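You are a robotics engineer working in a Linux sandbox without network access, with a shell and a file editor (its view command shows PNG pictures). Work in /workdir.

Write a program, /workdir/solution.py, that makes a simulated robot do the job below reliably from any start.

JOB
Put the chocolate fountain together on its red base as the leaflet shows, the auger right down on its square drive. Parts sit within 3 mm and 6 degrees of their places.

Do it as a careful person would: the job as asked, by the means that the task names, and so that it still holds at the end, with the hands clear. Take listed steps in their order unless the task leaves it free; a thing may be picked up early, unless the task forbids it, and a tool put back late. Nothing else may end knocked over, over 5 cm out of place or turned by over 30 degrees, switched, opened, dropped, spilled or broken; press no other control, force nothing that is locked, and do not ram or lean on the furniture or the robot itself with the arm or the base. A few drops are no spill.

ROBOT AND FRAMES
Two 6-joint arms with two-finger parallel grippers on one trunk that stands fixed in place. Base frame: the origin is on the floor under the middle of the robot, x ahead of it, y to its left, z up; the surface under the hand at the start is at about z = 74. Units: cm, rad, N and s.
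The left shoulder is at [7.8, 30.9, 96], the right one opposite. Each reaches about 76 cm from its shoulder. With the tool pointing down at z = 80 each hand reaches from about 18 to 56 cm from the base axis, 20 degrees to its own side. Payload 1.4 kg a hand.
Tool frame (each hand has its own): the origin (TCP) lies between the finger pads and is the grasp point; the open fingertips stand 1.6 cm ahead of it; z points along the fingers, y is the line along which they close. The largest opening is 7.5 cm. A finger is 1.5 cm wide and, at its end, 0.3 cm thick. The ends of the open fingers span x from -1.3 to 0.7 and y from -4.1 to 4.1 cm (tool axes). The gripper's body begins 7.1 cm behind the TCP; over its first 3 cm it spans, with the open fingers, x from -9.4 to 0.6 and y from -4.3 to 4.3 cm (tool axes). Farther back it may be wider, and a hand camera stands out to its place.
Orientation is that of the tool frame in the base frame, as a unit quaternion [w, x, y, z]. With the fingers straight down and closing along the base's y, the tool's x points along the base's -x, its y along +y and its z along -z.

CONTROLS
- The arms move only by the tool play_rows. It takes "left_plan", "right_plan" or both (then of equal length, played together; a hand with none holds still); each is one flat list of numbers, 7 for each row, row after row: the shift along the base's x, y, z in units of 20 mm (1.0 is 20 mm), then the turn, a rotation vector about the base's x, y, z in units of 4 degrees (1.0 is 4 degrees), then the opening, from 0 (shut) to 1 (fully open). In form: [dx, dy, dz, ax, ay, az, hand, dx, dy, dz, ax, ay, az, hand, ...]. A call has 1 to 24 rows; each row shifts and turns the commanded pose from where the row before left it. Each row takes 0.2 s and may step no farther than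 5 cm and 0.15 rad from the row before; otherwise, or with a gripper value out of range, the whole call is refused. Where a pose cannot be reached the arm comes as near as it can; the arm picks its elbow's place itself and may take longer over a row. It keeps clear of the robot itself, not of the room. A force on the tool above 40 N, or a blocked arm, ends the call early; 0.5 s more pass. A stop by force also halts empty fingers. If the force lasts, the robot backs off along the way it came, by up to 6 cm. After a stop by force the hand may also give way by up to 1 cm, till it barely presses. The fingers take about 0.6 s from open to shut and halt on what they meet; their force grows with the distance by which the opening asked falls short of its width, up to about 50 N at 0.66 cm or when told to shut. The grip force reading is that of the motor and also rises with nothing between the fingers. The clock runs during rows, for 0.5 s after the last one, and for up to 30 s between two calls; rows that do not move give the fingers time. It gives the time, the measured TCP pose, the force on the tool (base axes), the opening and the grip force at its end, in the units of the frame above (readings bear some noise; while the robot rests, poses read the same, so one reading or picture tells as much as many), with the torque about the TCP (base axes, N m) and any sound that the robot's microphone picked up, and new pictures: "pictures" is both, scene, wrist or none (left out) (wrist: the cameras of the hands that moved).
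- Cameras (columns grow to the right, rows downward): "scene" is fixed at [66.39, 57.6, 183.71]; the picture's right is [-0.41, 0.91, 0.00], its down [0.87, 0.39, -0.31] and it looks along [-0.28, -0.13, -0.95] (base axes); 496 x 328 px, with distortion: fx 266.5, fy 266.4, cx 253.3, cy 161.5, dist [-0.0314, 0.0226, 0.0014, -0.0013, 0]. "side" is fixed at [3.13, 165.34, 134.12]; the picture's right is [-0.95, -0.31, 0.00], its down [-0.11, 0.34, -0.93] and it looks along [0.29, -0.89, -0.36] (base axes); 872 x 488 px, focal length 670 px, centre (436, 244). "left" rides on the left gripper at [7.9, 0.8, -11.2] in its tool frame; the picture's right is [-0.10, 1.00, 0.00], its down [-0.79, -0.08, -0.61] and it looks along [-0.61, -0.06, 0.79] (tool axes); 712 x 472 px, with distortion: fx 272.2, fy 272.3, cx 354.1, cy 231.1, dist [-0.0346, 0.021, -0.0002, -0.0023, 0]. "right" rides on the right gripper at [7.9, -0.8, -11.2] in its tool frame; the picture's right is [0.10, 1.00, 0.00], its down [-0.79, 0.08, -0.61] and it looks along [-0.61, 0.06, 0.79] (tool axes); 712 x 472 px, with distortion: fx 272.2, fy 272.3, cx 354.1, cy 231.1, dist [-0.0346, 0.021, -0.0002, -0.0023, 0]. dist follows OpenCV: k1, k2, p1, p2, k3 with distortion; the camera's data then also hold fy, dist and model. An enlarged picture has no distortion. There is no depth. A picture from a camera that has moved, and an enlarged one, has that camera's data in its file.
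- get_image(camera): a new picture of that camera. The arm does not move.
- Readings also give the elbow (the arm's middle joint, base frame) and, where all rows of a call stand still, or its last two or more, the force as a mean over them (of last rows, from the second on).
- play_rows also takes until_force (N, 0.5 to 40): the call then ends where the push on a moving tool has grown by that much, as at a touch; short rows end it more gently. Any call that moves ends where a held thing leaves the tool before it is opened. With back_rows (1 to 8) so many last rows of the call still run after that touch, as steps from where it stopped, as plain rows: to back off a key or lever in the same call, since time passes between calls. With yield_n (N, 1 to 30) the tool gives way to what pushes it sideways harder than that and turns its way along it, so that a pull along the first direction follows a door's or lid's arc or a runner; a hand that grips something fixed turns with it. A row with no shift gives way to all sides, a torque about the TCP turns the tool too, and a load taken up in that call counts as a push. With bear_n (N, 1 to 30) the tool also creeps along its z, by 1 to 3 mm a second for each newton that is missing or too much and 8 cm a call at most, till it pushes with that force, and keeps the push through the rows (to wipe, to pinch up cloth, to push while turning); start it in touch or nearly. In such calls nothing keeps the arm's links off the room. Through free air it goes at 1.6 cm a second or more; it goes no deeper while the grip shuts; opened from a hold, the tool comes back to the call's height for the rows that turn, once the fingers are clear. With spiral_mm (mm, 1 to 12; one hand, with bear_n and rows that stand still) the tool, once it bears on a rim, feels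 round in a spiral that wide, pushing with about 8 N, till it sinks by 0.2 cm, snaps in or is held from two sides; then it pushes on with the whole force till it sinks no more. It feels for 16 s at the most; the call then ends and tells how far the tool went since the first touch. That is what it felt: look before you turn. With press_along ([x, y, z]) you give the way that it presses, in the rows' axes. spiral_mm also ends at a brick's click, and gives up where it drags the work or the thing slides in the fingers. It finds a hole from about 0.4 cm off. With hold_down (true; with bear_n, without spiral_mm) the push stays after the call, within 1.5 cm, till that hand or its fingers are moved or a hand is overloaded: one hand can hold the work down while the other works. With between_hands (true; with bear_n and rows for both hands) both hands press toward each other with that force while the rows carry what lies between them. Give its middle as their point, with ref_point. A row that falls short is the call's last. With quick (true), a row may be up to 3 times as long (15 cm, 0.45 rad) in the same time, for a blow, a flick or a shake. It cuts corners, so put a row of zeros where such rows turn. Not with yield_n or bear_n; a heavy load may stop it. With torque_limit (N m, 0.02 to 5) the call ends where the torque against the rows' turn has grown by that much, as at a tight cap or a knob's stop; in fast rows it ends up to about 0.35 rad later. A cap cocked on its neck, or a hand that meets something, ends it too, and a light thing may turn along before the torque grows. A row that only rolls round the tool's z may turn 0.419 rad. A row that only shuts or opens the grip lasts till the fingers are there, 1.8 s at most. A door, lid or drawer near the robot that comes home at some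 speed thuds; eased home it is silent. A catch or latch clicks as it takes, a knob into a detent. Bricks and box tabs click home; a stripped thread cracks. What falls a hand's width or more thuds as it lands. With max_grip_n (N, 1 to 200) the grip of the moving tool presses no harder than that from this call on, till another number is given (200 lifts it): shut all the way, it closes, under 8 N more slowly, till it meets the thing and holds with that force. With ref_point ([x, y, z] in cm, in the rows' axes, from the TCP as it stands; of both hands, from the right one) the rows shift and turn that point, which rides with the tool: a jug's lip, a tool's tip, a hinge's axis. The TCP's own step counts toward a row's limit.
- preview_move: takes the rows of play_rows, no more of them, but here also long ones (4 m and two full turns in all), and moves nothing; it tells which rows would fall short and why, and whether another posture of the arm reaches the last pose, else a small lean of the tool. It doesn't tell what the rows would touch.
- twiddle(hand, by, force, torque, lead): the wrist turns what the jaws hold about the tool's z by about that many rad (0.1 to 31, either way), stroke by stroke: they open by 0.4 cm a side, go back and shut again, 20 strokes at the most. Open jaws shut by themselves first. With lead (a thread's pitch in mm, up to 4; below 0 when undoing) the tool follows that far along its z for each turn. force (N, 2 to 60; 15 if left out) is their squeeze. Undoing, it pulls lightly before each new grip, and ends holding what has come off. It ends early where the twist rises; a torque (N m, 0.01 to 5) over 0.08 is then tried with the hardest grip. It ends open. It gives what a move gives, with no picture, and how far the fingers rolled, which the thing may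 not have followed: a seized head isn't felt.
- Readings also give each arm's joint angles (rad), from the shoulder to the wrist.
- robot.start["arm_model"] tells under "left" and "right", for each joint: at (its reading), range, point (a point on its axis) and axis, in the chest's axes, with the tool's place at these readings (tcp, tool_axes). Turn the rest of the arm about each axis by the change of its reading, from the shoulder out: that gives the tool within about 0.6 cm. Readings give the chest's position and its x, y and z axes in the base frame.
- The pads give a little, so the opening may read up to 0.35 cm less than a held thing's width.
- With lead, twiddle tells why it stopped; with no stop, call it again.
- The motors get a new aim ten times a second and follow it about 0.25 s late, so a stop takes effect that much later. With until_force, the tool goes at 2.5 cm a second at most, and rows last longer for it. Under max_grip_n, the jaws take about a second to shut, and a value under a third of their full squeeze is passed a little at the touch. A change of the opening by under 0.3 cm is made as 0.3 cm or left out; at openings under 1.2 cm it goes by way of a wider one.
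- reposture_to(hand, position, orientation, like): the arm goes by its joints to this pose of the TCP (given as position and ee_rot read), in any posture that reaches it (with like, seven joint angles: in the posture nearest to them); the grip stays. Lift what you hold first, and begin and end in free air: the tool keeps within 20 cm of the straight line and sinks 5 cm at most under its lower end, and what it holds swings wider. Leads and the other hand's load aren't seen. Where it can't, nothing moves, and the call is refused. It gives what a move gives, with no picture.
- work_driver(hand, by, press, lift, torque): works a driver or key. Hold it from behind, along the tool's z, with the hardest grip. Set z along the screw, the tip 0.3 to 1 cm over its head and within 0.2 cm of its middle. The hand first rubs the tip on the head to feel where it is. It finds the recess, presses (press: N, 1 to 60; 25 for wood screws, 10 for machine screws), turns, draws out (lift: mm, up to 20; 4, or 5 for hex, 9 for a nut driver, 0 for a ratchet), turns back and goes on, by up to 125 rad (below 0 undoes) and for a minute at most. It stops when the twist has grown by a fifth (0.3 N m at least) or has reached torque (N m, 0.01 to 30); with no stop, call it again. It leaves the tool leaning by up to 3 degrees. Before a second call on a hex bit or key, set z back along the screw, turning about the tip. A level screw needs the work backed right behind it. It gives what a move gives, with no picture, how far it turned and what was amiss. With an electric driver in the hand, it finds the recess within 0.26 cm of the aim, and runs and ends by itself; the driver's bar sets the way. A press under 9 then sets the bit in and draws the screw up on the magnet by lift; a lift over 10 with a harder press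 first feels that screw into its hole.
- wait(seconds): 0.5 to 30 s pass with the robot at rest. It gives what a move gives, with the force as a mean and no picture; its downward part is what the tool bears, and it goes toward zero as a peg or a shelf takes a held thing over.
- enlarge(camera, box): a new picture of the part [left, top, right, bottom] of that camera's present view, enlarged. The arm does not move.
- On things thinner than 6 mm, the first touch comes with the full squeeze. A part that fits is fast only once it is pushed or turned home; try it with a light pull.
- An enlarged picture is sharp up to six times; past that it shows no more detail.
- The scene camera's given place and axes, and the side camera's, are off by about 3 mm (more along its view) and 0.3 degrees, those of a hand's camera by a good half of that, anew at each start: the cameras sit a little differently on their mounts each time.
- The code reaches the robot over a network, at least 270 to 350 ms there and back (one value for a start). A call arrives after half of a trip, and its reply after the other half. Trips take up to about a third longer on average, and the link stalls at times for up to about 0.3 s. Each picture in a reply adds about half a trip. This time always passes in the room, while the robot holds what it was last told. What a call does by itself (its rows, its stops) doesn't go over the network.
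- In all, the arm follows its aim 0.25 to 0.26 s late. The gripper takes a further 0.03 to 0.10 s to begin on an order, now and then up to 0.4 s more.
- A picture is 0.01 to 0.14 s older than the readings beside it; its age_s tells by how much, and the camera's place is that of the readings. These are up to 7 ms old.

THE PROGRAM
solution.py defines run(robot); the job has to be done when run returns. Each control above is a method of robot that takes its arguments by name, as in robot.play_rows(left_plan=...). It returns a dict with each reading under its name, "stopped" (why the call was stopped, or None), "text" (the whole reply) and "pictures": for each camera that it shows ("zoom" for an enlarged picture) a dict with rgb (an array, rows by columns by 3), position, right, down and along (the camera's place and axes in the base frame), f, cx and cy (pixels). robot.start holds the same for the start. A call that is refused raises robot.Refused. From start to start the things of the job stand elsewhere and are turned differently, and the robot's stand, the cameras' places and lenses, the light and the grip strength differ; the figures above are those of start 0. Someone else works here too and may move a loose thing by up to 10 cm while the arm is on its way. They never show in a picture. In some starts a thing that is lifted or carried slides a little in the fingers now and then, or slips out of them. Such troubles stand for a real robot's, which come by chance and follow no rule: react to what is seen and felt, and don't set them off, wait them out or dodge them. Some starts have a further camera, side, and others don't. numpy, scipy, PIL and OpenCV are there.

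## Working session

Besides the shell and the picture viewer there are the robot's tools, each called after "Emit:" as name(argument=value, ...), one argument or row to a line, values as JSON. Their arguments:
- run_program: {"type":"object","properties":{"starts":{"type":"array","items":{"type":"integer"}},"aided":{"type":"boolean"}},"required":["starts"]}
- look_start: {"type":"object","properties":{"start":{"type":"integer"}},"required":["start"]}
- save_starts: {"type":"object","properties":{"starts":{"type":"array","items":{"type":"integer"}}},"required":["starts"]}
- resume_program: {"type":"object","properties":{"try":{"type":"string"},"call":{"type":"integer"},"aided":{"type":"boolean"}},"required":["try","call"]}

Start 0 reads:
time_s: 0.0
left_position: [27.88, 42.77, 103.22]
left_ee_rot: [0.006, -0.003, 1.0, -0.003]
left_wrist_force: [-0.1, 0.0, 1.0]
left_moment: [-0.05, 0.0, -0.03]
left_width: 7.51
left_gripper_force: 0.0
left_joint angles: [-0.461, 0.087, 0.0, 1.525, 1.522, 1.559, -0.454]
left_elbow: [9.79, 31.89, 122.3]
right_position: [27.34, 2.79, 98.48]
right_ee_rot: [0.007, -0.003, 1.0, 0.002]
right_wrist_force: [-1.0, -0.3, -0.3]
right_moment: [-0.01, 0.0, -0.01]
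right_width: 7.51
right_gripper_force: 0.0
right_joint angles: [0.909, 0.586, 0.0, 1.04, 1.501, 1.58, 0.904]
right_elbow: [16.21, -16.91, 118.0]
chest position: [-0.01, -0.02, 95.99]
chest axes: [[1.0, -0.0004, 0.0], [0.0004, 1.0, 0.0], [0.0, 0.0, 1.0]]
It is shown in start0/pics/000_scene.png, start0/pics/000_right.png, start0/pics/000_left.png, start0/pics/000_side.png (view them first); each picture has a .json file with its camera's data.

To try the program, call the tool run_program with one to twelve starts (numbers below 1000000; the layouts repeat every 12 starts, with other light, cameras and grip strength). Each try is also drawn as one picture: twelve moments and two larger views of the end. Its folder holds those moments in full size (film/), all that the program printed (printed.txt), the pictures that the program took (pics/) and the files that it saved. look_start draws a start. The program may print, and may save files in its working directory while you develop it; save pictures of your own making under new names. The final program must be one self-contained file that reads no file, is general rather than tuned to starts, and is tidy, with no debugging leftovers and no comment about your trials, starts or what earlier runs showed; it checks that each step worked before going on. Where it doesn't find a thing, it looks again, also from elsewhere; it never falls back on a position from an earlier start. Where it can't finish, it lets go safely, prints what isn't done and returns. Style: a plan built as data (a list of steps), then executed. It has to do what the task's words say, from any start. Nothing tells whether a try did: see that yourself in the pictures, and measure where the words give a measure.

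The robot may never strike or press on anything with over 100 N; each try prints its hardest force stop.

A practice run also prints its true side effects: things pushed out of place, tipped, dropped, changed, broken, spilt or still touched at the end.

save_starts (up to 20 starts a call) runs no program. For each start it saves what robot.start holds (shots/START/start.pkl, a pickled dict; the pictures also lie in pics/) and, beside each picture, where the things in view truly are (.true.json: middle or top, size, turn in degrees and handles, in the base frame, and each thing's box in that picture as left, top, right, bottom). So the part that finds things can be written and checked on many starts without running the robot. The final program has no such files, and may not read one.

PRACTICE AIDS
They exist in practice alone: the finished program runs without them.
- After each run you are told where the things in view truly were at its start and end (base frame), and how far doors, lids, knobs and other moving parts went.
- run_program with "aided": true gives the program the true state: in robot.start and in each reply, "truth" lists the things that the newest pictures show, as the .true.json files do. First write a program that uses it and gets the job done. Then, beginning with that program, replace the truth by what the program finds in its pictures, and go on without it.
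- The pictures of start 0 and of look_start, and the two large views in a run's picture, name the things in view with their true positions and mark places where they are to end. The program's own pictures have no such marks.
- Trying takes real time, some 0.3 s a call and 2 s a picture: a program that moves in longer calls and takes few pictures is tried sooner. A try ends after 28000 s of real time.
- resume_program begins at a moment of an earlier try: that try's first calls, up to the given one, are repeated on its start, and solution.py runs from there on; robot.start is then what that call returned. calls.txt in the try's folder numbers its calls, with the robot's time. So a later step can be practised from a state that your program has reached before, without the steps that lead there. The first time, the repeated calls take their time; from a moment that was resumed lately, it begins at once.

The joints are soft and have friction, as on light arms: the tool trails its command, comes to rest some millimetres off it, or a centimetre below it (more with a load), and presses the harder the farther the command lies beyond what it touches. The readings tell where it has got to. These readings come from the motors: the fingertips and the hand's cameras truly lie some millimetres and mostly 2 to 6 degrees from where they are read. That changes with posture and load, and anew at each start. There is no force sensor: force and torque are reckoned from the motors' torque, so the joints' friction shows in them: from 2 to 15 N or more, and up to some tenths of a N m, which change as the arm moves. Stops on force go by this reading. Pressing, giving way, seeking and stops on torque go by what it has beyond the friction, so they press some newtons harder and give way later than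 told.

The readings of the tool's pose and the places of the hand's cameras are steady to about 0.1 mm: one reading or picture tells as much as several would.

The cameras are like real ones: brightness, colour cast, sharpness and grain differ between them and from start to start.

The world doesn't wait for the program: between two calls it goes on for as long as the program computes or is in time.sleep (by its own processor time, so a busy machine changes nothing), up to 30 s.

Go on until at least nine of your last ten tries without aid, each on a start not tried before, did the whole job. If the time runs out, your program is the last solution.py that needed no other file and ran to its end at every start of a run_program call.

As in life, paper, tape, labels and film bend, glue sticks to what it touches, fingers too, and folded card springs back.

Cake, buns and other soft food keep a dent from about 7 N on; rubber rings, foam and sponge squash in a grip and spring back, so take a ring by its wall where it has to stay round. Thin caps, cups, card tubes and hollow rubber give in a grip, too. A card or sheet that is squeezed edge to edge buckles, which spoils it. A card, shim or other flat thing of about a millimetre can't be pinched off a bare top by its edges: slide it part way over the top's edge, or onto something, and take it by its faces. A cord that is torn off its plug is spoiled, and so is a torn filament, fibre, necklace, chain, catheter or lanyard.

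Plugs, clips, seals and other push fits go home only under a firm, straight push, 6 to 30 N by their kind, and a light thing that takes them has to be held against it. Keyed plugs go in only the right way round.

```bash
cd /workdir; ls -laR . | head -50; cat start0/pics/*.json; nproc; free -g; python3 -c "import cv2, scipy, numpy; print(cv2.__version__, scipy.__version__, numpy.__version__)"; pip list 2>/dev/null
```

```text
.:
total 16
drwxr-xr-x  4 agent agent 4096 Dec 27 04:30 .
drwxr-xr-x 22 root  root  4096 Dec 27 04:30 ..
drwxr-xr-x  2 agent agent 4096 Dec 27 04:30 pics
drwxr-xr-x  3 agent agent 4096 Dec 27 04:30 start0

./pics:
total 8
drwxr-xr-x 2 agent agent 4096 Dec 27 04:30 .
drwxr-xr-x 4 agent agent 4096 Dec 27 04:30 ..

./start0:
total 12
drwxr-xr-x 3 agent agent 4096 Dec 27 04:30 .
drwxr-xr-x 4 agent agent 4096 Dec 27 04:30 ..
drwxr-xr-x 2 agent agent 4096 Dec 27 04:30 pics

./start0/pics:
total 1852
drwxr-xr-x 2 agent agent   4096 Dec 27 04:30 .
drwxr-xr-x 3 agent agent   4096 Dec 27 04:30 ..
-rw-r--r-- 1 agent agent    276 Jan  1  1970 000_left.json
-rw-r--r-- 1 agent agent 521521 Jan  1  1970 000_left.png
-rw-r--r-- 1 agent agent    272 Jan  1  1970 000_right.json
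-rw-r--r-- 1 agent agent 426336 Jan  1  1970 000_right.png
-rw-r--r-- 1 agent agent    273 Jan  1  1970 000_scene.json
-rw-r--r-- 1 agent agent 265542 Jan  1  1970 000_scene.png
-rw-r--r-- 1 agent agent    197 Jan  1  1970 000_side.json
-rw-r--r-- 1 agent agent 650882 Jan  1  1970 000_side.png
{"position": [19.8, 43.65, 114.38], "right": [0.0906, 0.9959, -0.0049], "down": [0.7791, -0.0678, 0.6231], "along": [0.6202, -0.0603, -0.7821], "f": 272.2, "cx": 354.1, "cy": 231.1, "fy": 272.3, "dist": [-0.0346, 0.021, -0.0002, -0.0023, 0], "model": "radial", "age_s": 0.027}{"position": [19.29, 1.93, 109.64], "right": [-0.1026, 0.9947, 0.0034], "down": [0.7779, 0.0782, 0.6235], "along": [0.62, 0.0668, -0.7818], "f": 272.2, "cx": 354.1, "cy": 231.1, "fy": 272.3, "dist": [-0.0346, 0.021, -0.0002, -0.0023, 0], "model": "radial", "age_s": 0.043}{"position": [66.39, 57.6, 183.71], "right": [-0.4116, 0.9113, 0.0], "down": [0.8657, 0.391, -0.3125], "along": [-0.2848, -0.1287, -0.9499], "f": 266.5, "cx": 253.3, "cy": 161.5, "fy": 266.4, "dist": [-0.0314, 0.0226, 0.0014, -0.0013, 0], "model": "radial", "age_s": 0.018}{"position": [3.13, 165.34, 134.12], "right": [-0.9508, -0.3099, 0.0], "down": [-0.1114, 0.3416, -0.9332], "along": [0.2892, -0.8873, -0.3593], "f": 670.4, "cx": 436.0, "cy": 244.0, "age_s": 0.019}2
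               total        used        free      shared  buff/cache   available
Mem:               3           0           3           0           0           3
Swap:              0           0           0
4.12.0 1.16.1 2.3.5
```

View /workdir/start0/pics/000_scene.png

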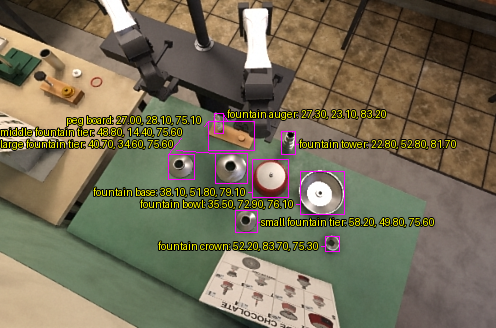

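View /workdir/start0/pics/000_right.png

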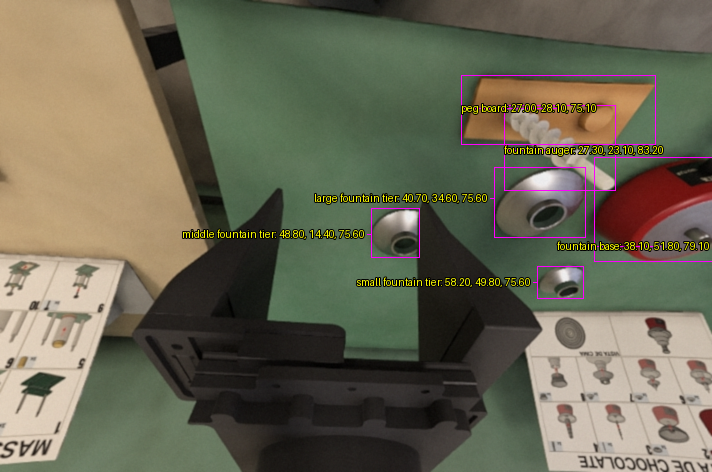

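View /workdir/start0/pics/000_left.png

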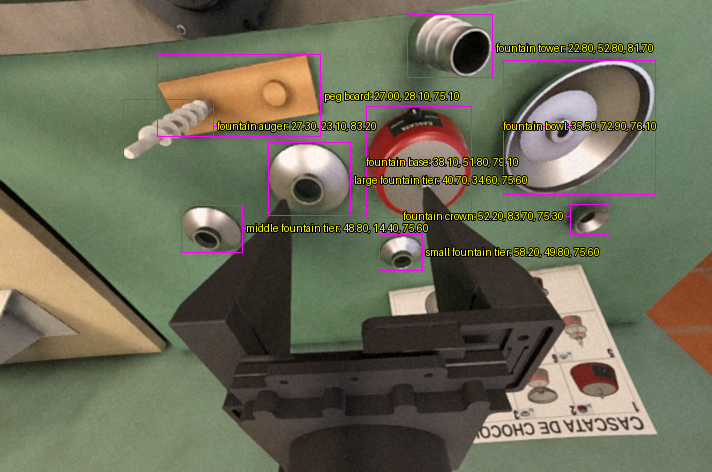

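View /workdir/start0/pics/000_side.png

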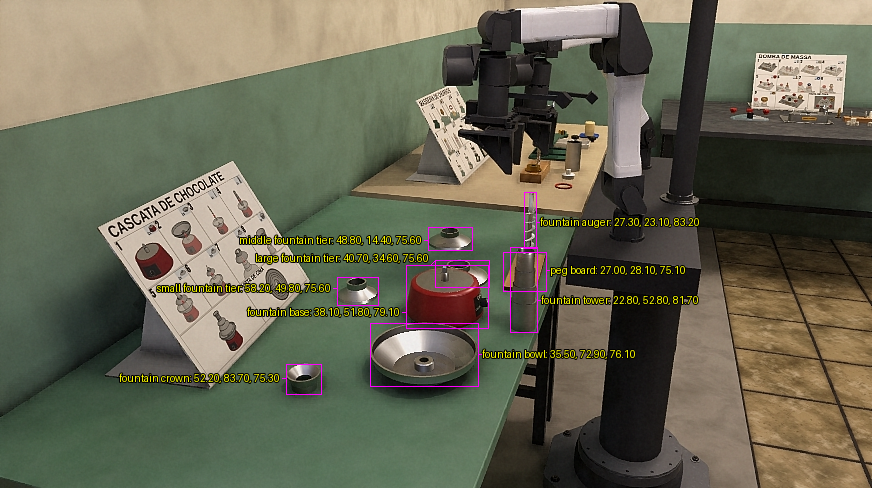

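Emit:
save_starts(
  starts=[0,1,2,3,4,5,6,7,8,9,10,11],
)

```text
shots/0: start.pkl, pics/000_scene.true.json, pics/000_right.true.json, pics/000_left.true.json, pics/000_side.true.json
shots/1: start.pkl, pics/000_scene.true.json, pics/000_right.true.json, pics/000_left.true.json, pics/000_side.true.json
shots/2: start.pkl, pics/000_scene.true.json, pics/000_right.true.json, pics/000_left.true.json, pics/000_side.true.json
shots/3: start.pkl, pics/000_scene.true.json, pics/000_right.true.json, pics/000_left.true.json, pics/000_side.true.json
shots/4: start.pkl, pics/000_scene.true.json, pics/000_right.true.json, pics/000_left.true.json, pics/000_side.true.json
shots/5: start.pkl, pics/000_scene.true.json, pics/000_right.true.json, pics/000_left.true.json, pics/000_side.true.json
shots/6: start.pkl, pics/000_scene.true.json, pics/000_right.true.json, pics/000_left.true.json, pics/000_side.true.json
shots/7: start.pkl, pics/000_scene.true.json, pics/000_right.true.json, pics/000_left.true.json, pics/000_side.true.json
shots/8: start.pkl, pics/000_scene.true.json, pics/000_right.true.json, pics/000_left.true.json, pics/000_side.true.json
shots/9: start.pkl, pics/000_scene.true.json, pics/000_right.true.json, pics/000_left.true.json, pics/000_side.true.json
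shots/10: start.pkl, pics/000_scene.true.json, pics/000_right.true.json, pics/000_left.true.json, pics/000_side.true.json
shots/11: start.pkl, pics/000_scene.true.json, pics/000_right.true.json, pics/000_left.true.json, pics/000_side.true.json
```

Emit:
look_start(
  start=1,
)

```text
time_s: 0.0
left_position: [15.82, 53.87, 100.54]
left_ee_rot: [-0.002, -0.002, 1.0, 0.003]
left_wrist_force: [0.8, -0.5, 0.8]
left_moment: [-0.01, -0.01, -0.01]
left_width: 7.5
left_gripper_force: 0.2
left_joint angles: [-1.031, 0.021, 0.0, 1.705, 1.412, 1.578, -1.026]
left_elbow: [7.31, 32.22, 122.41]
right_position: [27.57, 3.75, 98.56]
right_ee_rot: [0.014, -0.003, 1.0, 0.011]
right_wrist_force: [-0.2, 0.9, 0.4]
right_moment: [0.02, -0.04, -0.01]
right_width: 7.5
right_gripper_force: 0.0
right_joint angles: [0.918, 0.609, 0.0, 1.0, 1.499, 1.58, 0.913]
right_elbow: [16.39, -16.4, 117.7]
chest position: [-0.0, -0.01, 96.01]
chest axes: [[1.0, -0.0004, 0.0], [0.0004, 1.0, 0.0], [0.0, 0.0, 1.0]]
pictures: runs/002_start1/pics/000_scene.png, runs/002_start1/pics/000_right.png, runs/002_start1/pics/000_left.png, runs/002_start1/pics/000_side.png
```

```bash
cd /workdir; cat shots/0/pics/000_scene.true.json; echo; ls shots/*/pics; python3 -c "
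import pickle
s=pickle.load(open('shots/0/start.pkl','rb'))
for k,v in s.items():
    if k=='pictures':
        for c,p in v.items(): print(c,{a:(b if a!='rgb' else b.shape) for a,b in p.items()})
    else: print(k,repr(v))
"
```

```text
{"time_s": 0.0, "things": [{"name": "fountain base", "centre": [38.1, 51.8, 79.1], "size": [15.4, 16.2, 10.2], "yaw": -83.0, "tilt": 0, "foot_top_z": [74.0, 84.2], "box": [252, 159, 288, 197]}, {"name": "fountain bowl", "centre": [35.5, 72.9, 76.1], "size": [17.9, 17.9, 4.1], "yaw": -176.0, "tilt": 0, "foot_top_z": [74.0, 78.1], "box": [300, 171, 344, 214]}, {"name": "fountain auger", "centre": [27.3, 23.1, 83.2], "size": [2.4, 2.4, 16.4], "yaw": -87.0, "tilt": 0, "foot_top_z": [75.0, 91.4], "box": [214, 113, 223, 133]}, {"name": "fountain tower", "centre": [22.8, 52.8, 81.7], "size": [4.8, 4.8, 15.4], "yaw": -172.0, "tilt": 0, "foot_top_z": [74.0, 89.4], "box": [281, 131, 295, 154]}, {"name": "large fountain tier", "centre": [40.7, 34.6, 75.6], "size": [13.4, 13.4, 3.2], "yaw": -90.0, "tilt": 0, "foot_top_z": [74.0, 77.2], "box": [215, 153, 247, 183]}, {"name": "middle fountain tier", "centre": [48.8, 14.4, 75.6], "size": [11.0, 11.0, 3.2], "yaw": -132.0, "tilt": 0, "foot_top_z": [74.0, 77.2], "box": [168, 154, 194, 179]}, {"name": "small fountain tier", "centre": [58.2, 49.8, 75.6], "size": [8.6, 8.6, 3.2], "yaw": -110.0, "tilt": 0, "foot_top_z": [74.0, 77.2], "box": [235, 210, 257, 232]}, {"name": "fountain crown", "centre": [52.2, 83.7, 75.3], "size": [5.4, 5.4, 2.7], "yaw": -61.0, "tilt": 0, "foot_top_z": [74.0, 76.7], "box": [325, 236, 339, 251]}, {"name": "peg board", "centre": [27.0, 28.1, 75.1], "size": [20.0, 7.0, 2.3], "yaw": -87.0, "tilt": 0, "foot_top_z": [74.0, 76.3], "box": [208, 121, 254, 150]}]}
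shots/0/pics:
000_left.json
000_left.png
000_left.true.json
000_right.json
000_right.png
000_right.true.json
000_scene.json
000_scene.png
000_scene.true.json
000_side.json
000_side.png
000_side.true.json

shots/1/pics:
000_left.json
000_left.png
000_left.true.json
000_right.json
000_right.png
000_right.true.json
000_scene.json
000_scene.png
000_scene.true.json
000_side.json
000_side.png
000_side.true.json

shots/10/pics:
000_left.json
000_left.png
000_left.true.json
000_right.json
000_right.png
000_right.true.json
000_scene.json
000_scene.png
000_scene.true.json
000_side.json
000_side.png
000_side.true.json

shots/11/pics:
000_left.json
000_left.png
000_left.true.json
000_right.json
000_right.png
000_right.true.json
000_scene.json
000_scene.png
000_scene.true.json
000_side.json
000_side.png
000_side.true.json

shots/2/pics:
000_left.json
000_left.png
000_left.true.json
000_right.json
000_right.png
000_right.true.json
000_scene.json
000_scene.png
000_scene.true.json
000_side.json
000_side.png
000_side.true.json

shots/3/pics:
000_left.json
000_left.png
000_left.true.json
000_right.json
000_right.png
000_right.true.json
000_scene.json
000_scene.png
000_scene.true.json
000_side.json
000_side.png
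000_side.true.json

shots/4/pics:
000_left.json
000_left.png
000_left.true.json
000_right.json
000_right.png
000_right.true.json
000_scene.json
000_scene.png
000_scene.true.json
000_side.json
000_side.png
000_side.true.json

shots/5/pics:
000_left.json
000_left.png
000_left.true.json
000_right.json
000_right.png
000_right.true.json
000_scene.json
000_scene.png
000_scene.true.json
000_side.json
000_side.png
000_side.true.json

shots/6/pics:
000_left.json
000_left.png
000_left.true.json
000_right.json
000_right.png
000_right.true.json
000_scene.json
000_scene.png
000_scene.true.json
000_side.json
000_side.png
000_side.true.json

shots/7/pics:
000_left.json
000_left.png
000_left.true.json
000_right.json
000_right.png
000_right.true.json
000_scene.json
000_scene.png
000_scene.true.json
000_side.json
000_side.png
000_side.true.json

shots/8/pics:
000_left.json
000_left.png
000_left.true.json
000_right.json
000_right.png
000_right.true.json
000_scene.json
000_scene.png
000_scene.true.json
000_side.json
000_side.png
000_side.true.json

shots/9/pics:
000_left.json
000_left.png
000_left.true.json
000_right.json
000_right.png
000_right.true.json
000_scene.json
000_scene.png
000_scene.true.json
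000_side.json
000_side.png
000_side.true.json
stopped None
text 'time_s: 0.0\nleft_position: [27.88, 42.77, 103.22]\nleft_ee_rot: [0.006, -0.003, 1.0, -0.003]\nleft_wrist_force: [-0.1, 0.0, 1.0]\nleft_moment: [-0.05, 0.0, -0.03]\nleft_width: 7.51\nleft_gripper_force: 0.0\nleft_joint angles: [-0.461, 0.087, 0.0, 1.525, 1.522, 1.559, -0.454]\nleft_elbow: [9.79, 31.89, 122.3]\nright_position: [27.34, 2.79, 98.48]\nright_ee_rot: [0.007, -0.003, 1.0, 0.002]\nright_wrist_force: [-1.0, -0.3, -0.3]\nright_moment: [-0.01, 0.0, -0.01]\nright_width: 7.51\nright_gripper_force: 0.0\nright_joint angles: [0.909, 0.586, 0.0, 1.04, 1.501, 1.58, 0.904]\nright_elbow: [16.21, -16.91, 118.0]\nchest position: [-0.01, -0.02, 95.99]\nchest axes: [[1.0, -0.0004, 0.0], [0.0004, 1.0, 0.0], [0.0, 0.0, 1.0]]'
time_s 0.0
left_position [27.88, 42.77, 103.22]
left_ee_rot [0.006, -0.003, 1.0, -0.003]
left_wrist_force [-0.1, 0.0, 1.0]
left_moment [-0.05, 0.0, -0.03]
left_width 7.51
left_gripper_force 0.0
left_joint angles [-0.461, 0.087, 0.0, 1.525, 1.522, 1.559, -0.454]
left_elbow [9.79, 31.89, 122.3]
right_position [27.34, 2.79, 98.48]
right_ee_rot [0.007, -0.003, 1.0, 0.002]
right_wrist_force [-1.0, -0.3, -0.3]
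right_moment [-0.01, 0.0, -0.01]
right_width 7.51
right_gripper_force 0.0
right_joint angles [0.909, 0.586, 0.0, 1.04, 1.501, 1.58, 0.904]
right_elbow [16.21, -16.91, 118.0]
chest position [-0.01, -0.02, 95.99]
chest axes [[1.0, -0.0004, 0.0], [0.0004, 1.0, 0.0], [0.0, 0.0, 1.0]]
scene {'position': array([ 66.39,  57.6 , 183.71]), 'right': array([-0.4116,  0.9113,  0.    ]), 'down': array([ 0.8657,  0.391 , -0.3125]), 'along': array([-0.2848, -0.1287, -0.9499]), 'f': 266.5, 'cx': 253.3, 'cy': 161.5, 'fy': 266.4, 'dist': array([-0.0314,  0.0226,  0.0014, -0.0013,  0.    ]), 'model': 'radial', 'age_s': 0.018, 'rgb': (328, 496, 3)}
right {'position': array([ 19.29,   1.93, 109.64]), 'right': array([-0.1026,  0.9947,  0.0034]), 'down': array([0.7779, 0.0782, 0.6235]), 'along': array([ 0.62  ,  0.0668, -0.7818]), 'f': 272.2, 'cx': 354.1, 'cy': 231.1, 'fy': 272.3, 'dist': array([-0.0346,  0.021 , -0.0002, -0.0023,  0.    ]), 'model': 'radial', 'age_s': 0.043, 'rgb': (472, 712, 3)}
left {'position': array([ 19.8 ,  43.65, 114.38]), 'right': array([ 0.0906,  0.9959, -0.0049]), 'down': array([ 0.7791, -0.0678,  0.6231]), 'along': array([ 0.6202, -0.0603, -0.7821]), 'f': 272.2, 'cx': 354.1, 'cy': 231.1, 'fy': 272.3, 'dist': array([-0.0346,  0.021 , -0.0002, -0.0023,  0.    ]), 'model': 'radial', 'age_s': 0.027, 'rgb': (472, 712, 3)}
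side {'position': array([  3.13, 165.34, 134.12]), 'right': array([-0.9508, -0.3099,  0.    ]), 'down': array([-0.1114,  0.3416, -0.9332]), 'along': array([ 0.2892, -0.8873, -0.3593]), 'f': 670.4, 'cx': 436.0, 'cy': 244.0, 'age_s': 0.019, 'rgb': (488, 872, 3)}
arm_model {'left': {'at': [-0.46059, 0.08639, 0.0, 1.52489, 1.52158, 1.55893, -0.45309], 'range': [[-2.58309, 3.01942], [-1.53589, 2.05949], [0.0, 0.0], [0.03491, 3.05433], [-1.53589, 1.53589], [0.03491, 3.10669], [-2.05949, 2.05949]], 'point': [[6.0, 30.0, -4.09], [7.79, 30.89, 0.0], [7.79, 30.89, 0.0], [9.83, 31.9, 26.3], [31.98, 42.89, 31.31], [35.57, 44.68, 23.94], [32.08, 42.9, 20.38]], 'axis': [[0.0, 0.0, -1.0], [-0.4445, 0.8958, 0.0], [0.0, 0.0, 0.0], [-0.4445, 0.8958, 0.0], [-0.4445, 0.8958, 0.0], [0.8957, 0.4445, 0.0088], [-0.0131, 0.0067, 0.9999]], 'slides': [False, False, False, False, False, False, False], 'tcp': [27.86, 42.78, 7.22], 'tool_axes': [[-0.9999, -0.0076, -0.0131], [-0.0076, 0.9999, -0.0068], [0.0131, -0.0067, -0.9999]]}, 'right': {'at': [0.90932, 0.58695, 0.0, 1.04109, 1.50168, 1.57917, 0.90356], 'range': [[-2.58309, 3.01942], [-1.53589, 2.05949], [0.0, 0.0], [0.03491, 3.05433], [-1.53589, 1.53589], [0.03491, 3.10669], [-2.05949, 2.05949]], 'point': [[6.0, -30.0, -4.09], [7.23, -28.42, 0.0], [7.23, -28.42, 0.0], [16.21, -16.88, 21.98], [31.45, 2.69, 26.57], [33.93, 5.87, 19.22], [31.55, 2.77, 15.64]], 'axis': [[0.0, 0.0, 1.0], [-0.7891, 0.6143, 0.0], [0.0, 0.0, 0.0], [-0.7891, 0.6143, 0.0], [-0.7891, 0.6143, 0.0], [-0.6143, -0.789, -0.0119], [0.0139, 0.0043, -0.9999]], 'slides': [False, False, False, False, False, False, False], 'tcp': [27.33, 2.8, 2.48], 'tool_axes': [[-0.9999, -0.0056, -0.0139], [-0.0057, 1.0, 0.0042], [0.0139, 0.0043, -0.9999]]}}
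```

View /workdir/runs/002_start1/pics/000_side.png

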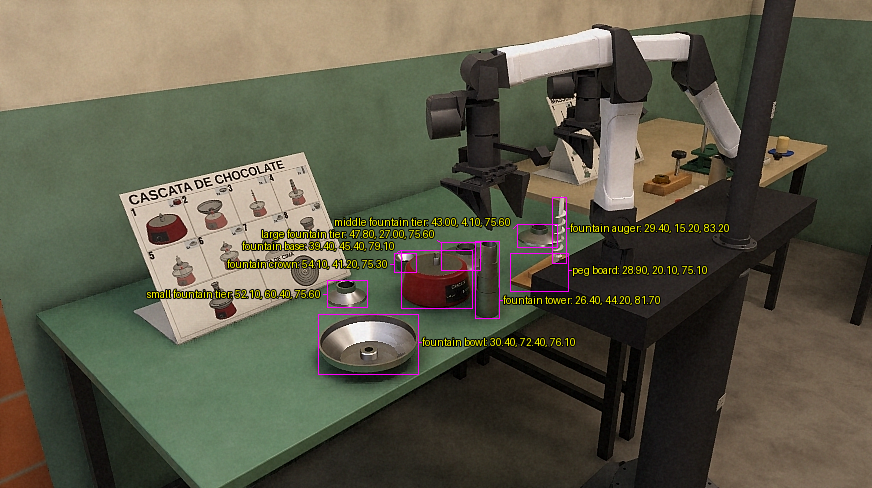

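View /workdir/runs/002_start1/pics/000_scene.png

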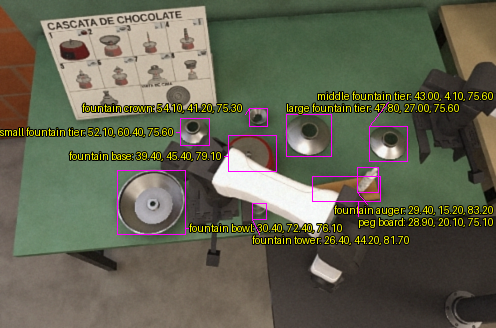

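```bash
cd /workdir; python3 -c "
import pickle, json, numpy as np
from PIL import Image
ims=[]
for i in range(12):
    s=pickle.load(open(f'shots/{i}/start.pkl','rb'))
    t=json.load(open(f'shots/{i}/pics/000_scene.true.json'))
    print(i, s['left_position'], s['right_position'], list(s['pictures']), s['chest position'])
    p=s['pictures']['scene']; print('   scene',p['position'],p['along'],p['f'],p['rgb'].shape)
    p=s['pictures']['side']; print('   side',p['position'],p['along'],p['f'],p['rgb'].shape)
    p=s['pictures']['left']; print('   left',p['f'],p['rgb'].shape,p['cx'],p['cy'],p['dist'])
    for x in t['things']: print('    ',x['name'],x['centre'],x['size'],x['yaw'])
    ims.append(s['pictures']['scene']['rgb'])
W=max(i.shape[1] for i in ims);H=max(i.shape[0] for i in ims)
M=np.zeros((H*4,W*3,3),np.uint8)
for k,im in enumerate(ims): M[(k//3)*H:(k//3)*H+im.shape[0],(k%3)*W:(k%3)*W+im.shape[1]]=im
Image.fromarray(M).save('pics/scenes.png')
"
```

```text
0 [27.88, 42.77, 103.22] [27.34, 2.79, 98.48] ['scene', 'right', 'left', 'side'] [-0.01, -0.02, 95.99]
   scene [ 66.39  57.6  183.71] [-0.2848 -0.1287 -0.9499] 266.5 (328, 496, 3)
   side [  3.13 165.34 134.12] [ 0.2892 -0.8873 -0.3593] 670.4 (488, 872, 3)
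   left 272.2 (472, 712, 3) 354.1 231.1 [-0.0346  0.021  -0.0002 -0.0023  0.    ]
     fountain base [38.1, 51.8, 79.1] [15.4, 16.2, 10.2] -83.0
     fountain bowl [35.5, 72.9, 76.1] [17.9, 17.9, 4.1] -176.0
     fountain auger [27.3, 23.1, 83.2] [2.4, 2.4, 16.4] -87.0
     fountain tower [22.8, 52.8, 81.7] [4.8, 4.8, 15.4] -172.0
     large fountain tier [40.7, 34.6, 75.6] [13.4, 13.4, 3.2] -90.0
     middle fountain tier [48.8, 14.4, 75.6] [11.0, 11.0, 3.2] -132.0
     small fountain tier [58.2, 49.8, 75.6] [8.6, 8.6, 3.2] -110.0
     fountain crown [52.2, 83.7, 75.3] [5.4, 5.4, 2.7] -61.0
     peg board [27.0, 28.1, 75.1] [20.0, 7.0, 2.3] -87.0
1 [15.82, 53.87, 100.54] [27.57, 3.75, 98.56] ['scene', 'right', 'left', 'side'] [-0.0, -0.01, 96.01]
   scene [ -4.14  48.45 187.71] [ 0.3618 -0.0348 -0.9316] 426.0 (328, 496, 3)
   side [-51.77 138.65 140.94] [ 0.6469 -0.6548 -0.3909] 670.4 (488, 872, 3)
   left 272.2 (472, 712, 3) 354.1 231.1 [-0.0346  0.021  -0.0002 -0.0023  0.    ]
     fountain base [39.4, 45.4, 79.1] [15.4, 16.2, 10.2] -92.0
     fountain bowl [30.4, 72.4, 76.1] [17.9, 17.9, 4.1] -60.0
     fountain auger [29.4, 15.2, 83.2] [2.4, 2.4, 16.4] -85.0
     fountain tower [26.4, 44.2, 81.7] [4.8, 4.8, 15.4] -3.0
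     large fountain tier [47.8, 27.0, 75.6] [13.4, 13.4, 3.2] -76.0
     middle fountain tier [43.0, 4.1, 75.6] [11.0, 11.0, 3.2] 27.0
     small fountain tier [52.1, 60.4, 75.6] [8.6, 8.6, 3.2] -82.0
     fountain crown [54.1, 41.2, 75.3] [5.4, 5.4, 2.7] 168.0
     peg board [28.9, 20.1, 75.1] [20.0, 7.0, 2.3] -85.0
2 [30.55, 13.28, 101.1] [30.77, -13.43, 98.45] ['scene', 'right', 'left', 'side'] [0.01, 0.0, 96.0]
   scene [ 45.73  34.6  186.32] [ 0.0219 -0.2965 -0.9548] 347.9 (328, 496, 3)
   side [ 83.61  97.06 113.16] [-0.2734 -0.9304 -0.2441] 670.4 (488, 872, 3)
   left 272.2 (472, 712, 3) 354.1 231.1 [-0.0346  0.021  -0.0002 -0.0023  0.    ]
     fountain base [48.0, 9.7, 79.1] [15.4, 16.2, 10.2] -132.0
     fountain bowl [64.5, 26.2, 76.1] [17.9, 17.9, 4.1] 38.0
     fountain auger [22.9, -8.3, 83.2] [2.4, 2.4, 16.4] -146.0
     fountain tower [29.9, -6.7, 82.7] [4.8, 4.8, 15.4] -142.0
     large fountain tier [55.5, -18.7, 75.6] [13.4, 13.4, 3.2] 54.0
     middle fountain tier [36.3, -24.3, 75.6] [11.0, 11.0, 3.2] -126.0
     small fountain tier [64.1, -6.4, 75.6] [8.6, 8.6, 3.2] -42.0
     fountain crown [76.1, 10.3, 75.3] [5.4, 5.4, 2.7] 43.0
     peg board [27.0, -5.4, 75.1] [20.0, 7.0, 2.3] -146.0
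3 [30.49, 13.34, 98.5] [31.01, -12.22, 98.56] ['scene', 'right', 'left', 'side'] [0.0, 0.01, 96.0]
   scene [ 19.97  37.37 188.79] [ 0.3214 -0.2826 -0.9038] 426.0 (328, 496, 3)
   side [116.62  78.09 122.41] [-0.5647 -0.7338 -0.3777] 659.4 (488, 872, 3)
   left 272.2 (472, 712, 3) 354.1 231.1 [-0.0346  0.021  -0.0002 -0.0023  0.    ]
     fountain base [51.5, 6.5, 79.1] [15.4, 16.2, 10.2] -137.0
     fountain bowl [66.6, 25.4, 76.1] [17.9, 17.9, 4.1] -53.0
     fountain auger [25.8, -5.8, 83.2] [2.4, 2.4, 16.4] -138.0
     fountain tower [43.3, 17.0, 81.7] [4.8, 4.8, 15.4] -29.0
     large fountain tier [41.3, -15.1, 75.6] [13.4, 13.4, 3.2] -130.0
     middle fountain tier [34.6, -35.8, 75.6] [11.0, 11.0, 3.2] -20.0
     small fountain tier [66.3, -7.0, 75.6] [8.6, 8.6, 3.2] 131.0
     fountain crown [72.9, 3.8, 75.3] [5.4, 5.4, 2.7] 77.0
     peg board [29.5, -2.5, 75.1] [20.0, 7.0, 2.3] -138.0
4 [15.79, 54.59, 98.45] [27.34, 0.74, 98.67] ['scene', 'right', 'left', 'side'] [0.02, -0.0, 96.01]
   scene [ 12.38  29.83 189.49] [ 0.2375  0.054  -0.9699] 314.1 (328, 496, 3)
   side [ -0.31 131.5  109.81] [ 0.458  -0.8605 -0.2233] 670.4 (488, 872, 3)
   left 272.2 (472, 712, 3) 354.1 231.1 [-0.0346  0.021  -0.0002 -0.0023  0.    ]
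     fountain base [37.8, 45.4, 79.1] [15.4, 16.2, 10.2] -86.0
     fountain bowl [32.5, 70.1, 76.1] [17.9, 17.9, 4.1] -86.0
     fountain auger [29.2, 16.7, 83.2] [2.4, 2.4, 16.4] -90.0
     fountain tower [30.1, 22.1, 82.7] [4.8, 4.8, 15.4] -106.0
     large fountain tier [42.0, 28.0, 75.6] [13.4, 13.4, 3.2] -91.0
     middle fountain tier [56.9, 10.4, 75.6] [11.0, 11.0, 3.2] 120.0
     small fountain tier [57.9, 55.4, 75.6] [8.6, 8.6, 3.2] -106.0
     fountain crown [58.5, 71.1, 75.3] [5.4, 5.4, 2.7] 85.0
     peg board [29.2, 21.7, 75.1] [20.0, 7.0, 2.3] -90.0
5 [26.47, 45.54, 100.78] [31.09, -11.81, 98.53] ['scene', 'right', 'left', 'side'] [0.01, -0.01, 95.99]
   scene [ 24.18  29.4  193.8 ] [ 0.2295 -0.1705 -0.9583] 392.9 (328, 496, 3)
   side [ 86.97 102.63 120.17] [-0.3096 -0.9044 -0.2936] 670.4 (488, 872, 3)
   left 272.2 (472, 712, 3) 354.1 231.1 [-0.0346  0.021  -0.0002 -0.0023  0.    ]
     fountain base [51.1, 6.6, 79.1] [15.4, 16.2, 10.2] -137.0
     fountain bowl [64.0, 25.0, 76.1] [17.9, 17.9, 4.1] -135.0
     fountain auger [25.0, -8.8, 83.2] [2.4, 2.4, 16.4] -144.0
     fountain tower [37.3, 11.7, 81.7] [4.8, 4.8, 15.4] -160.0
     large fountain tier [49.6, -18.9, 75.6] [13.4, 13.4, 3.2] -144.0
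     middle fountain tier [30.4, -26.8, 75.6] [11.0, 11.0, 3.2] -23.0
     small fountain tier [71.6, 8.7, 75.6] [8.6, 8.6, 3.2] 52.0
     fountain crown [59.9, -4.0, 75.3] [5.4, 5.4, 2.7] -38.0
     peg board [29.0, -5.9, 75.1] [20.0, 7.0, 2.3] -144.0
6 [26.48, 45.96, 98.34] [26.04, -9.0, 102.34] ['scene', 'right', 'left', 'side'] [-0.01, -0.01, 96.01]
   scene [ 48.08  56.12 220.2 ] [ 0.0306 -0.3298 -0.9436] 426.0 (328, 496, 3)
   side [ 82.13 130.09 141.81] [-0.1466 -0.9049 -0.3997] 670.4 (488, 872, 3)
   left 272.2 (472, 712, 3) 354.1 231.1 [-0.0346  0.021  -0.0002 -0.0023  0.    ]
     fountain base [51.9, 10.7, 79.1] [15.4, 16.2, 10.2] 39.0
     fountain bowl [67.6, 28.7, 76.1] [17.9, 17.9, 4.1] -38.0
     fountain auger [27.9, -6.1, 83.2] [2.4, 2.4, 16.4] -137.0
     fountain tower [35.1, 4.7, 82.7] [4.8, 4.8, 15.4] 51.0
     large fountain tier [46.0, -13.8, 75.6] [13.4, 13.4, 3.2] 53.0
     middle fountain tier [32.3, -24.1, 75.6] [11.0, 11.0, 3.2] -140.0
     small fountain tier [66.8, -5.7, 75.6] [8.6, 8.6, 3.2] -74.0
     fountain crown [77.7, 12.2, 75.3] [5.4, 5.4, 2.7] 136.0
     peg board [31.6, -2.6, 75.1] [20.0, 7.0, 2.3] -137.0
7 [26.26, 8.21, 98.49] [30.48, -13.49, 98.56] ['scene', 'right', 'left', 'side'] [0.01, 0.01, 96.01]
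   scene [ 23.43  17.63 191.26] [ 0.2018 -0.1416 -0.9691] 337.1 (328, 496, 3)
   side [108.34  74.63 130.41] [-0.5054 -0.7189 -0.4773] 645.1 (488, 872, 3)
   left 272.2 (472, 712, 3) 354.1 231.1 [-0.0346  0.021  -0.0002 -0.0023  0.    ]
     fountain base [50.8, 9.1, 79.1] [15.4, 16.2, 10.2] -153.0
     fountain bowl [65.5, 29.1, 76.1] [17.9, 17.9, 4.1] 169.0
     fountain auger [25.7, -5.8, 83.2] [2.4, 2.4, 16.4] -132.0
     fountain tower [36.5, -10.5, 81.7] [4.8, 4.8, 15.4] -136.0
     large fountain tier [46.0, -18.9, 75.6] [13.4, 13.4, 3.2] -39.0
     middle fountain tier [31.0, -32.0, 75.6] [11.0, 11.0, 3.2] -162.0
     small fountain tier [69.0, -0.3, 75.6] [8.6, 8.6, 3.2] -9.0
     fountain crown [79.7, 19.5, 75.3] [5.4, 5.4, 2.7] 136.0
     peg board [29.1, -2.1, 75.1] [20.0, 7.0, 2.3] -132.0
8 [30.61, 12.77, 100.62] [31.45, -11.99, 98.54] ['scene', 'right', 'left', 'side'] [0.01, 0.0, 95.99]
   scene [ 38.63  26.06 191.64] [ 0.1353 -0.1407 -0.9808] 390.6 (328, 496, 3)
   side [ 47.51 102.68 126.74] [ 0.0723 -0.9154 -0.3959] 670.4 (488, 872, 3)
   left 272.2 (472, 712, 3) 354.1 231.1 [-0.0346  0.021  -0.0002 -0.0023  0.    ]
     fountain base [46.9, 8.8, 79.1] [15.4, 16.2, 10.2] -134.0
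     fountain bowl [65.7, 29.3, 76.1] [17.9, 17.9, 4.1] 164.0
     fountain auger [27.2, -6.2, 83.2] [2.4, 2.4, 16.4] -164.0
     fountain tower [33.1, -24.3, 76.2] [4.8, 4.8, 15.4] 177.0
     large fountain tier [54.5, -17.1, 75.6] [13.4, 13.4, 3.2] 119.0
     middle fountain tier [24.2, -22.1, 75.6] [11.0, 11.0, 3.2] 136.0
     small fountain tier [68.8, 2.8, 75.6] [8.6, 8.6, 3.2] -6.0
     fountain crown [79.8, 19.3, 75.3] [5.4, 5.4, 2.7] -39.0
     peg board [32.0, -4.9, 75.1] [20.0, 7.0, 2.3] -164.0
9 [31.16, 37.28, 98.46] [27.16, 2.59, 98.6] ['scene', 'right', 'left', 'side'] [-0.0, 0.01, 96.0]
   scene [  0.33  22.83 215.28] [ 0.3082  0.167  -0.9365] 398.3 (328, 496, 3)
   side [ 41.03 137.03 122.38] [ 0.0954 -0.9051 -0.4143] 595.4 (488, 872, 3)
   left 272.2 (472, 712, 3) 354.1 231.1 [-0.0346  0.021  -0.0002 -0.0023  0.    ]
     fountain base [40.2, 46.8, 79.1] [15.4, 16.2, 10.2] -85.0
     fountain bowl [38.3, 78.7, 76.1] [17.9, 17.9, 4.1] -77.0
     fountain auger [33.2, 16.6, 83.2] [2.4, 2.4, 16.4] -91.0
     fountain tower [31.0, 23.3, 82.7] [4.8, 4.8, 15.4] -71.0
     large fountain tier [52.9, 27.9, 75.6] [13.4, 13.4, 3.2] -117.0
     middle fountain tier [53.1, 9.6, 75.6] [11.0, 11.0, 3.2] -76.0
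     small fountain tier [58.9, 50.2, 75.6] [8.6, 8.6, 3.2] -63.0
     fountain crown [58.2, 78.1, 75.3] [5.4, 5.4, 2.7] 77.0
     peg board [33.3, 21.6, 75.1] [20.0, 7.0, 2.3] -91.0
10 [30.86, 12.67, 98.56] [31.25, -12.22, 98.49] ['scene', 'right', 'left', 'side'] [0.01, 0.01, 95.99]
   scene [ 62.11   4.7  228.51] [-0.0777  0.0512 -0.9957] 413.0 (328, 496, 3)
   side [ 97.17  88.77 130.82] [-0.3563 -0.8264 -0.4361] 670.4 (488, 872, 3)
   left 272.2 (472, 712, 3) 354.1 231.1 [-0.0346  0.021  -0.0002 -0.0023  0.    ]
     fountain base [51.1, 6.9, 79.1] [15.4, 16.2, 10.2] -136.0
     fountain bowl [63.6, 27.8, 76.1] [17.9, 17.9, 4.1] -84.0
     fountain auger [26.9, -7.4, 83.2] [2.4, 2.4, 16.4] -160.0
     fountain tower [41.0, 17.0, 81.7] [4.8, 4.8, 15.4] 178.0
     large fountain tier [48.6, -17.8, 75.6] [13.4, 13.4, 3.2] 52.0
     middle fountain tier [36.9, -30.7, 75.6] [11.0, 11.0, 3.2] 127.0
     small fountain tier [63.9, -3.8, 75.6] [8.6, 8.6, 3.2] 174.0
     fountain crown [73.0, 8.0, 75.3] [5.4, 5.4, 2.7] -134.0
     peg board [31.6, -5.7, 75.1] [20.0, 7.0, 2.3] -160.0
11 [27.04, 44.78, 100.68] [28.87, -17.15, 98.54] ['scene', 'right', 'left', 'side'] [-0.01, 0.02, 96.02]
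   scene [ 56.2   41.87 187.15] [-0.0483 -0.3347 -0.9411] 397.4 (328, 496, 3)
   side [ 96.02  90.84 123.01] [-0.4391 -0.8267 -0.3517] 670.4 (488, 872, 3)
   left 272.2 (472, 712, 3) 354.1 231.1 [-0.0346  0.021  -0.0002 -0.0023  0.    ]
     fountain base [53.6, 8.4, 79.1] [15.4, 16.2, 10.2] 137.0
     fountain bowl [69.0, 24.9, 76.1] [17.9, 17.9, 4.1] -146.0
     fountain auger [24.4, -9.0, 83.2] [2.4, 2.4, 16.4] -134.0
     fountain tower [34.1, 10.3, 81.7] [4.8, 4.8, 15.4] -176.0
     large fountain tier [51.6, -16.4, 75.6] [13.4, 13.4, 3.2] -138.0
     middle fountain tier [40.1, -26.7, 75.6] [11.0, 11.0, 3.2] -126.0
     small fountain tier [64.3, -7.7, 75.6] [8.6, 8.6, 3.2] -155.0
     fountain crown [71.4, 0.7, 75.3] [5.4, 5.4, 2.7] -75.0
     peg board [27.9, -5.4, 75.1] [20.0, 7.0, 2.3] -134.0
```

View /workdir/pics/scenes.png

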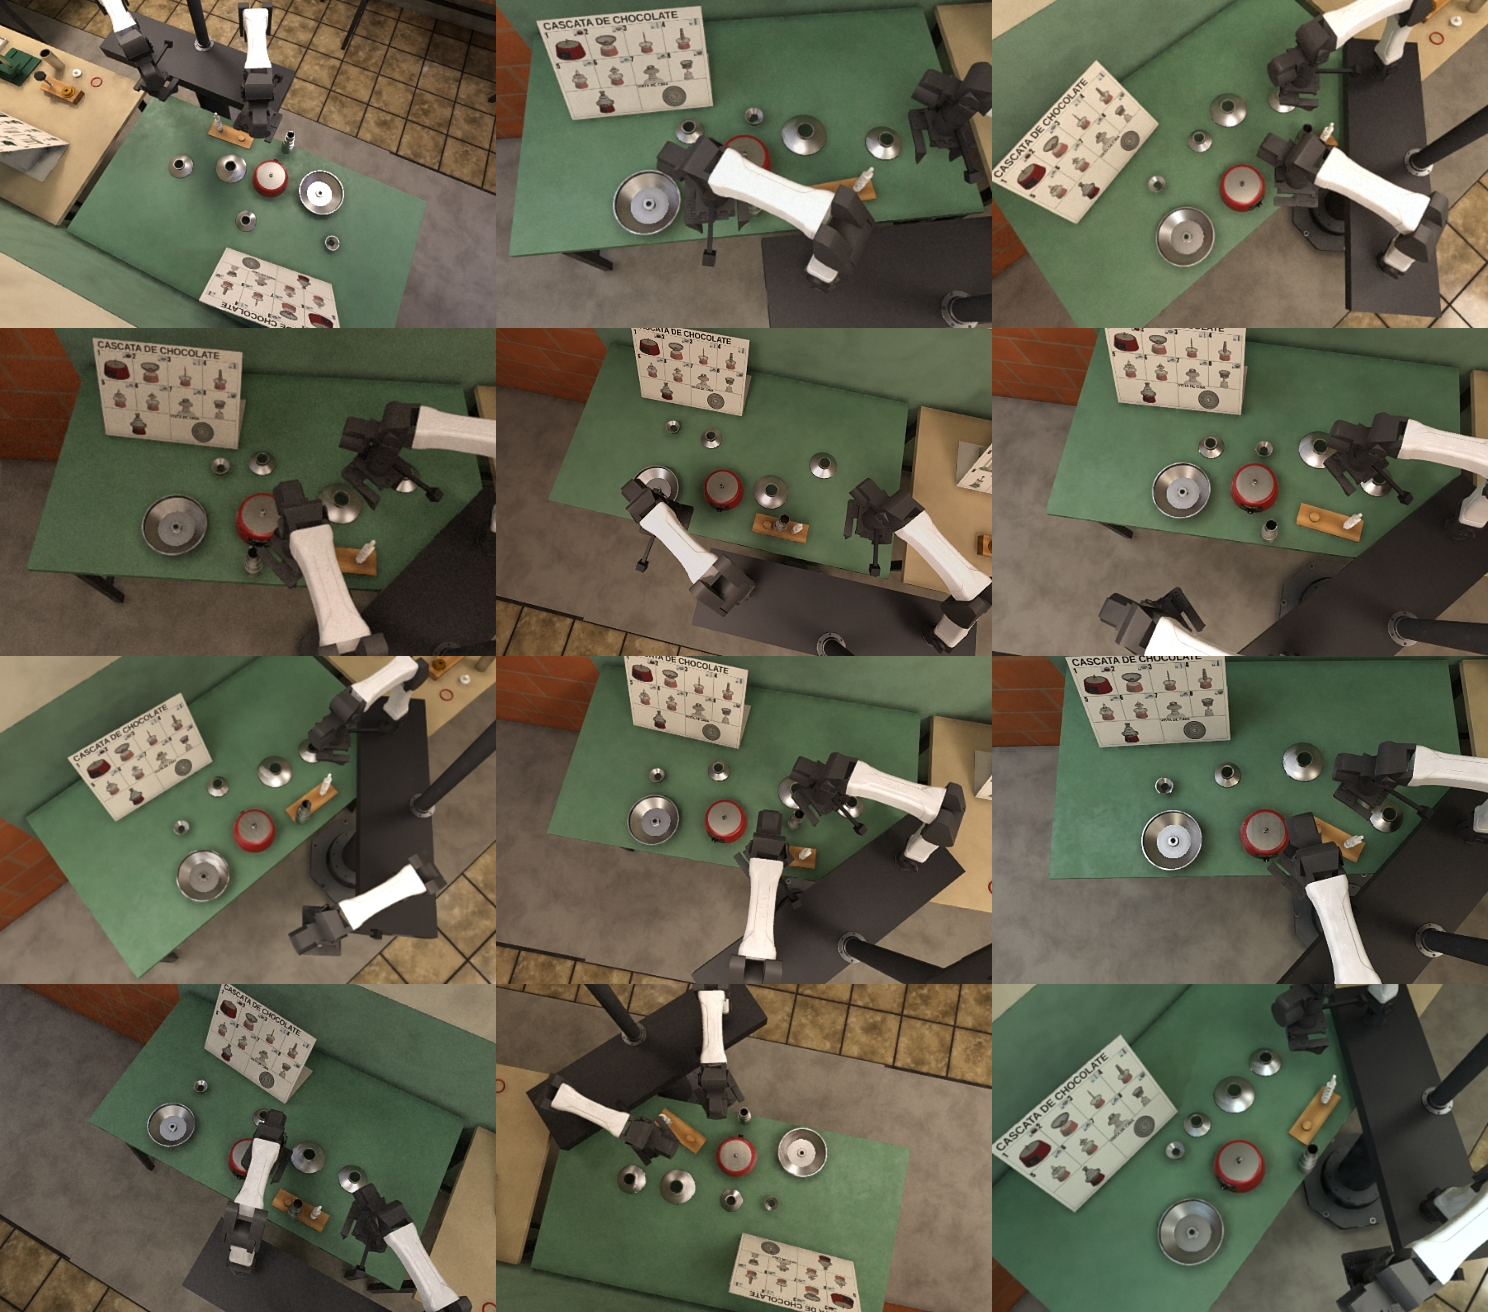

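```bash
cd /workdir; cat > solution.py <<'EOF'
def run(robot):
    for cam, box in [("side",[110,140,340,350]),("side",[140,190,260,270]),("side",[210,160,330,260]),("side",[150,240,280,340]),("side",[220,200,340,310]),
                     ("scene",[35,0,225,125]),
                     ("side",[310,300,430,390]),("side",[385,230,515,325]),("side",[500,185,610,295]),("side",[310,240,420,320])]:
        r = robot.enlarge(camera=cam, box=box)
        print({k:(v if k!='rgb' else v.shape) for k,v in r["pictures"]["zoom"].items()})
        print(r["text"])
EOF
cat shots/8/pics/000_scene.true.json
```

```text
{"time_s": 0.0, "things": [{"name": "fountain base", "centre": [46.9, 8.8, 79.1], "size": [15.4, 16.2, 10.2], "yaw": -134.0, "tilt": 0, "foot_top_z": [74.0, 84.2], "box": [247, 153, 297, 206]}, {"name": "fountain bowl", "centre": [65.7, 29.3, 76.1], "size": [17.9, 17.9, 4.1], "yaw": 164.0, "tilt": 0, "foot_top_z": [74.0, 78.1], "box": [149, 154, 210, 214]}, {"name": "fountain auger", "centre": [27.2, -6.2, 83.2], "size": [2.4, 2.4, 16.4], "yaw": -164.0, "tilt": 0, "foot_top_z": [75.0, 91.4], "box": [351, 179, 371, 193]}, {"name": "fountain tower", "centre": [33.1, -24.3, 76.2], "size": [4.8, 4.8, 15.4], "yaw": 177.0, "tilt": 94, "foot_top_z": [72.8, 79.6], "box": [365, 143, 379, 155]}, {"name": "large fountain tier", "centre": [54.5, -17.1, 75.6], "size": [13.4, 13.4, 3.2], "yaw": 119.0, "tilt": 0, "foot_top_z": [74.0, 77.2], "box": [290, 86, 332, 126]}, {"name": "middle fountain tier", "centre": [24.2, -22.1, 75.6], "size": [11.0, 11.0, 3.2], "yaw": 136.0, "tilt": 0, "foot_top_z": [74.0, 77.2], "box": [377, 143, 411, 177]}, {"name": "small fountain tier", "centre": [68.8, 2.8, 75.6], "size": [8.6, 8.6, 3.2], "yaw": -6.0, "tilt": 0, "foot_top_z": [74.0, 77.2], "box": [222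, 106, 249, 132]}, {"name": "fountain crown", "centre": [79.8, 19.3, 75.3], "size": [5.4, 5.4, 2.7], "yaw": -39.0, "tilt": 0, "foot_top_z": [74.0, 76.7], "box": [163, 121, 181, 138]}, {"name": "peg board", "centre": [32.0, -4.9, 75.1], "size": [20.0, 7.0, 2.3], "yaw": -164.0, "tilt": 0, "foot_top_z": [74.0, 76.3], "box": [322, 160, 373, 207]}]}
```

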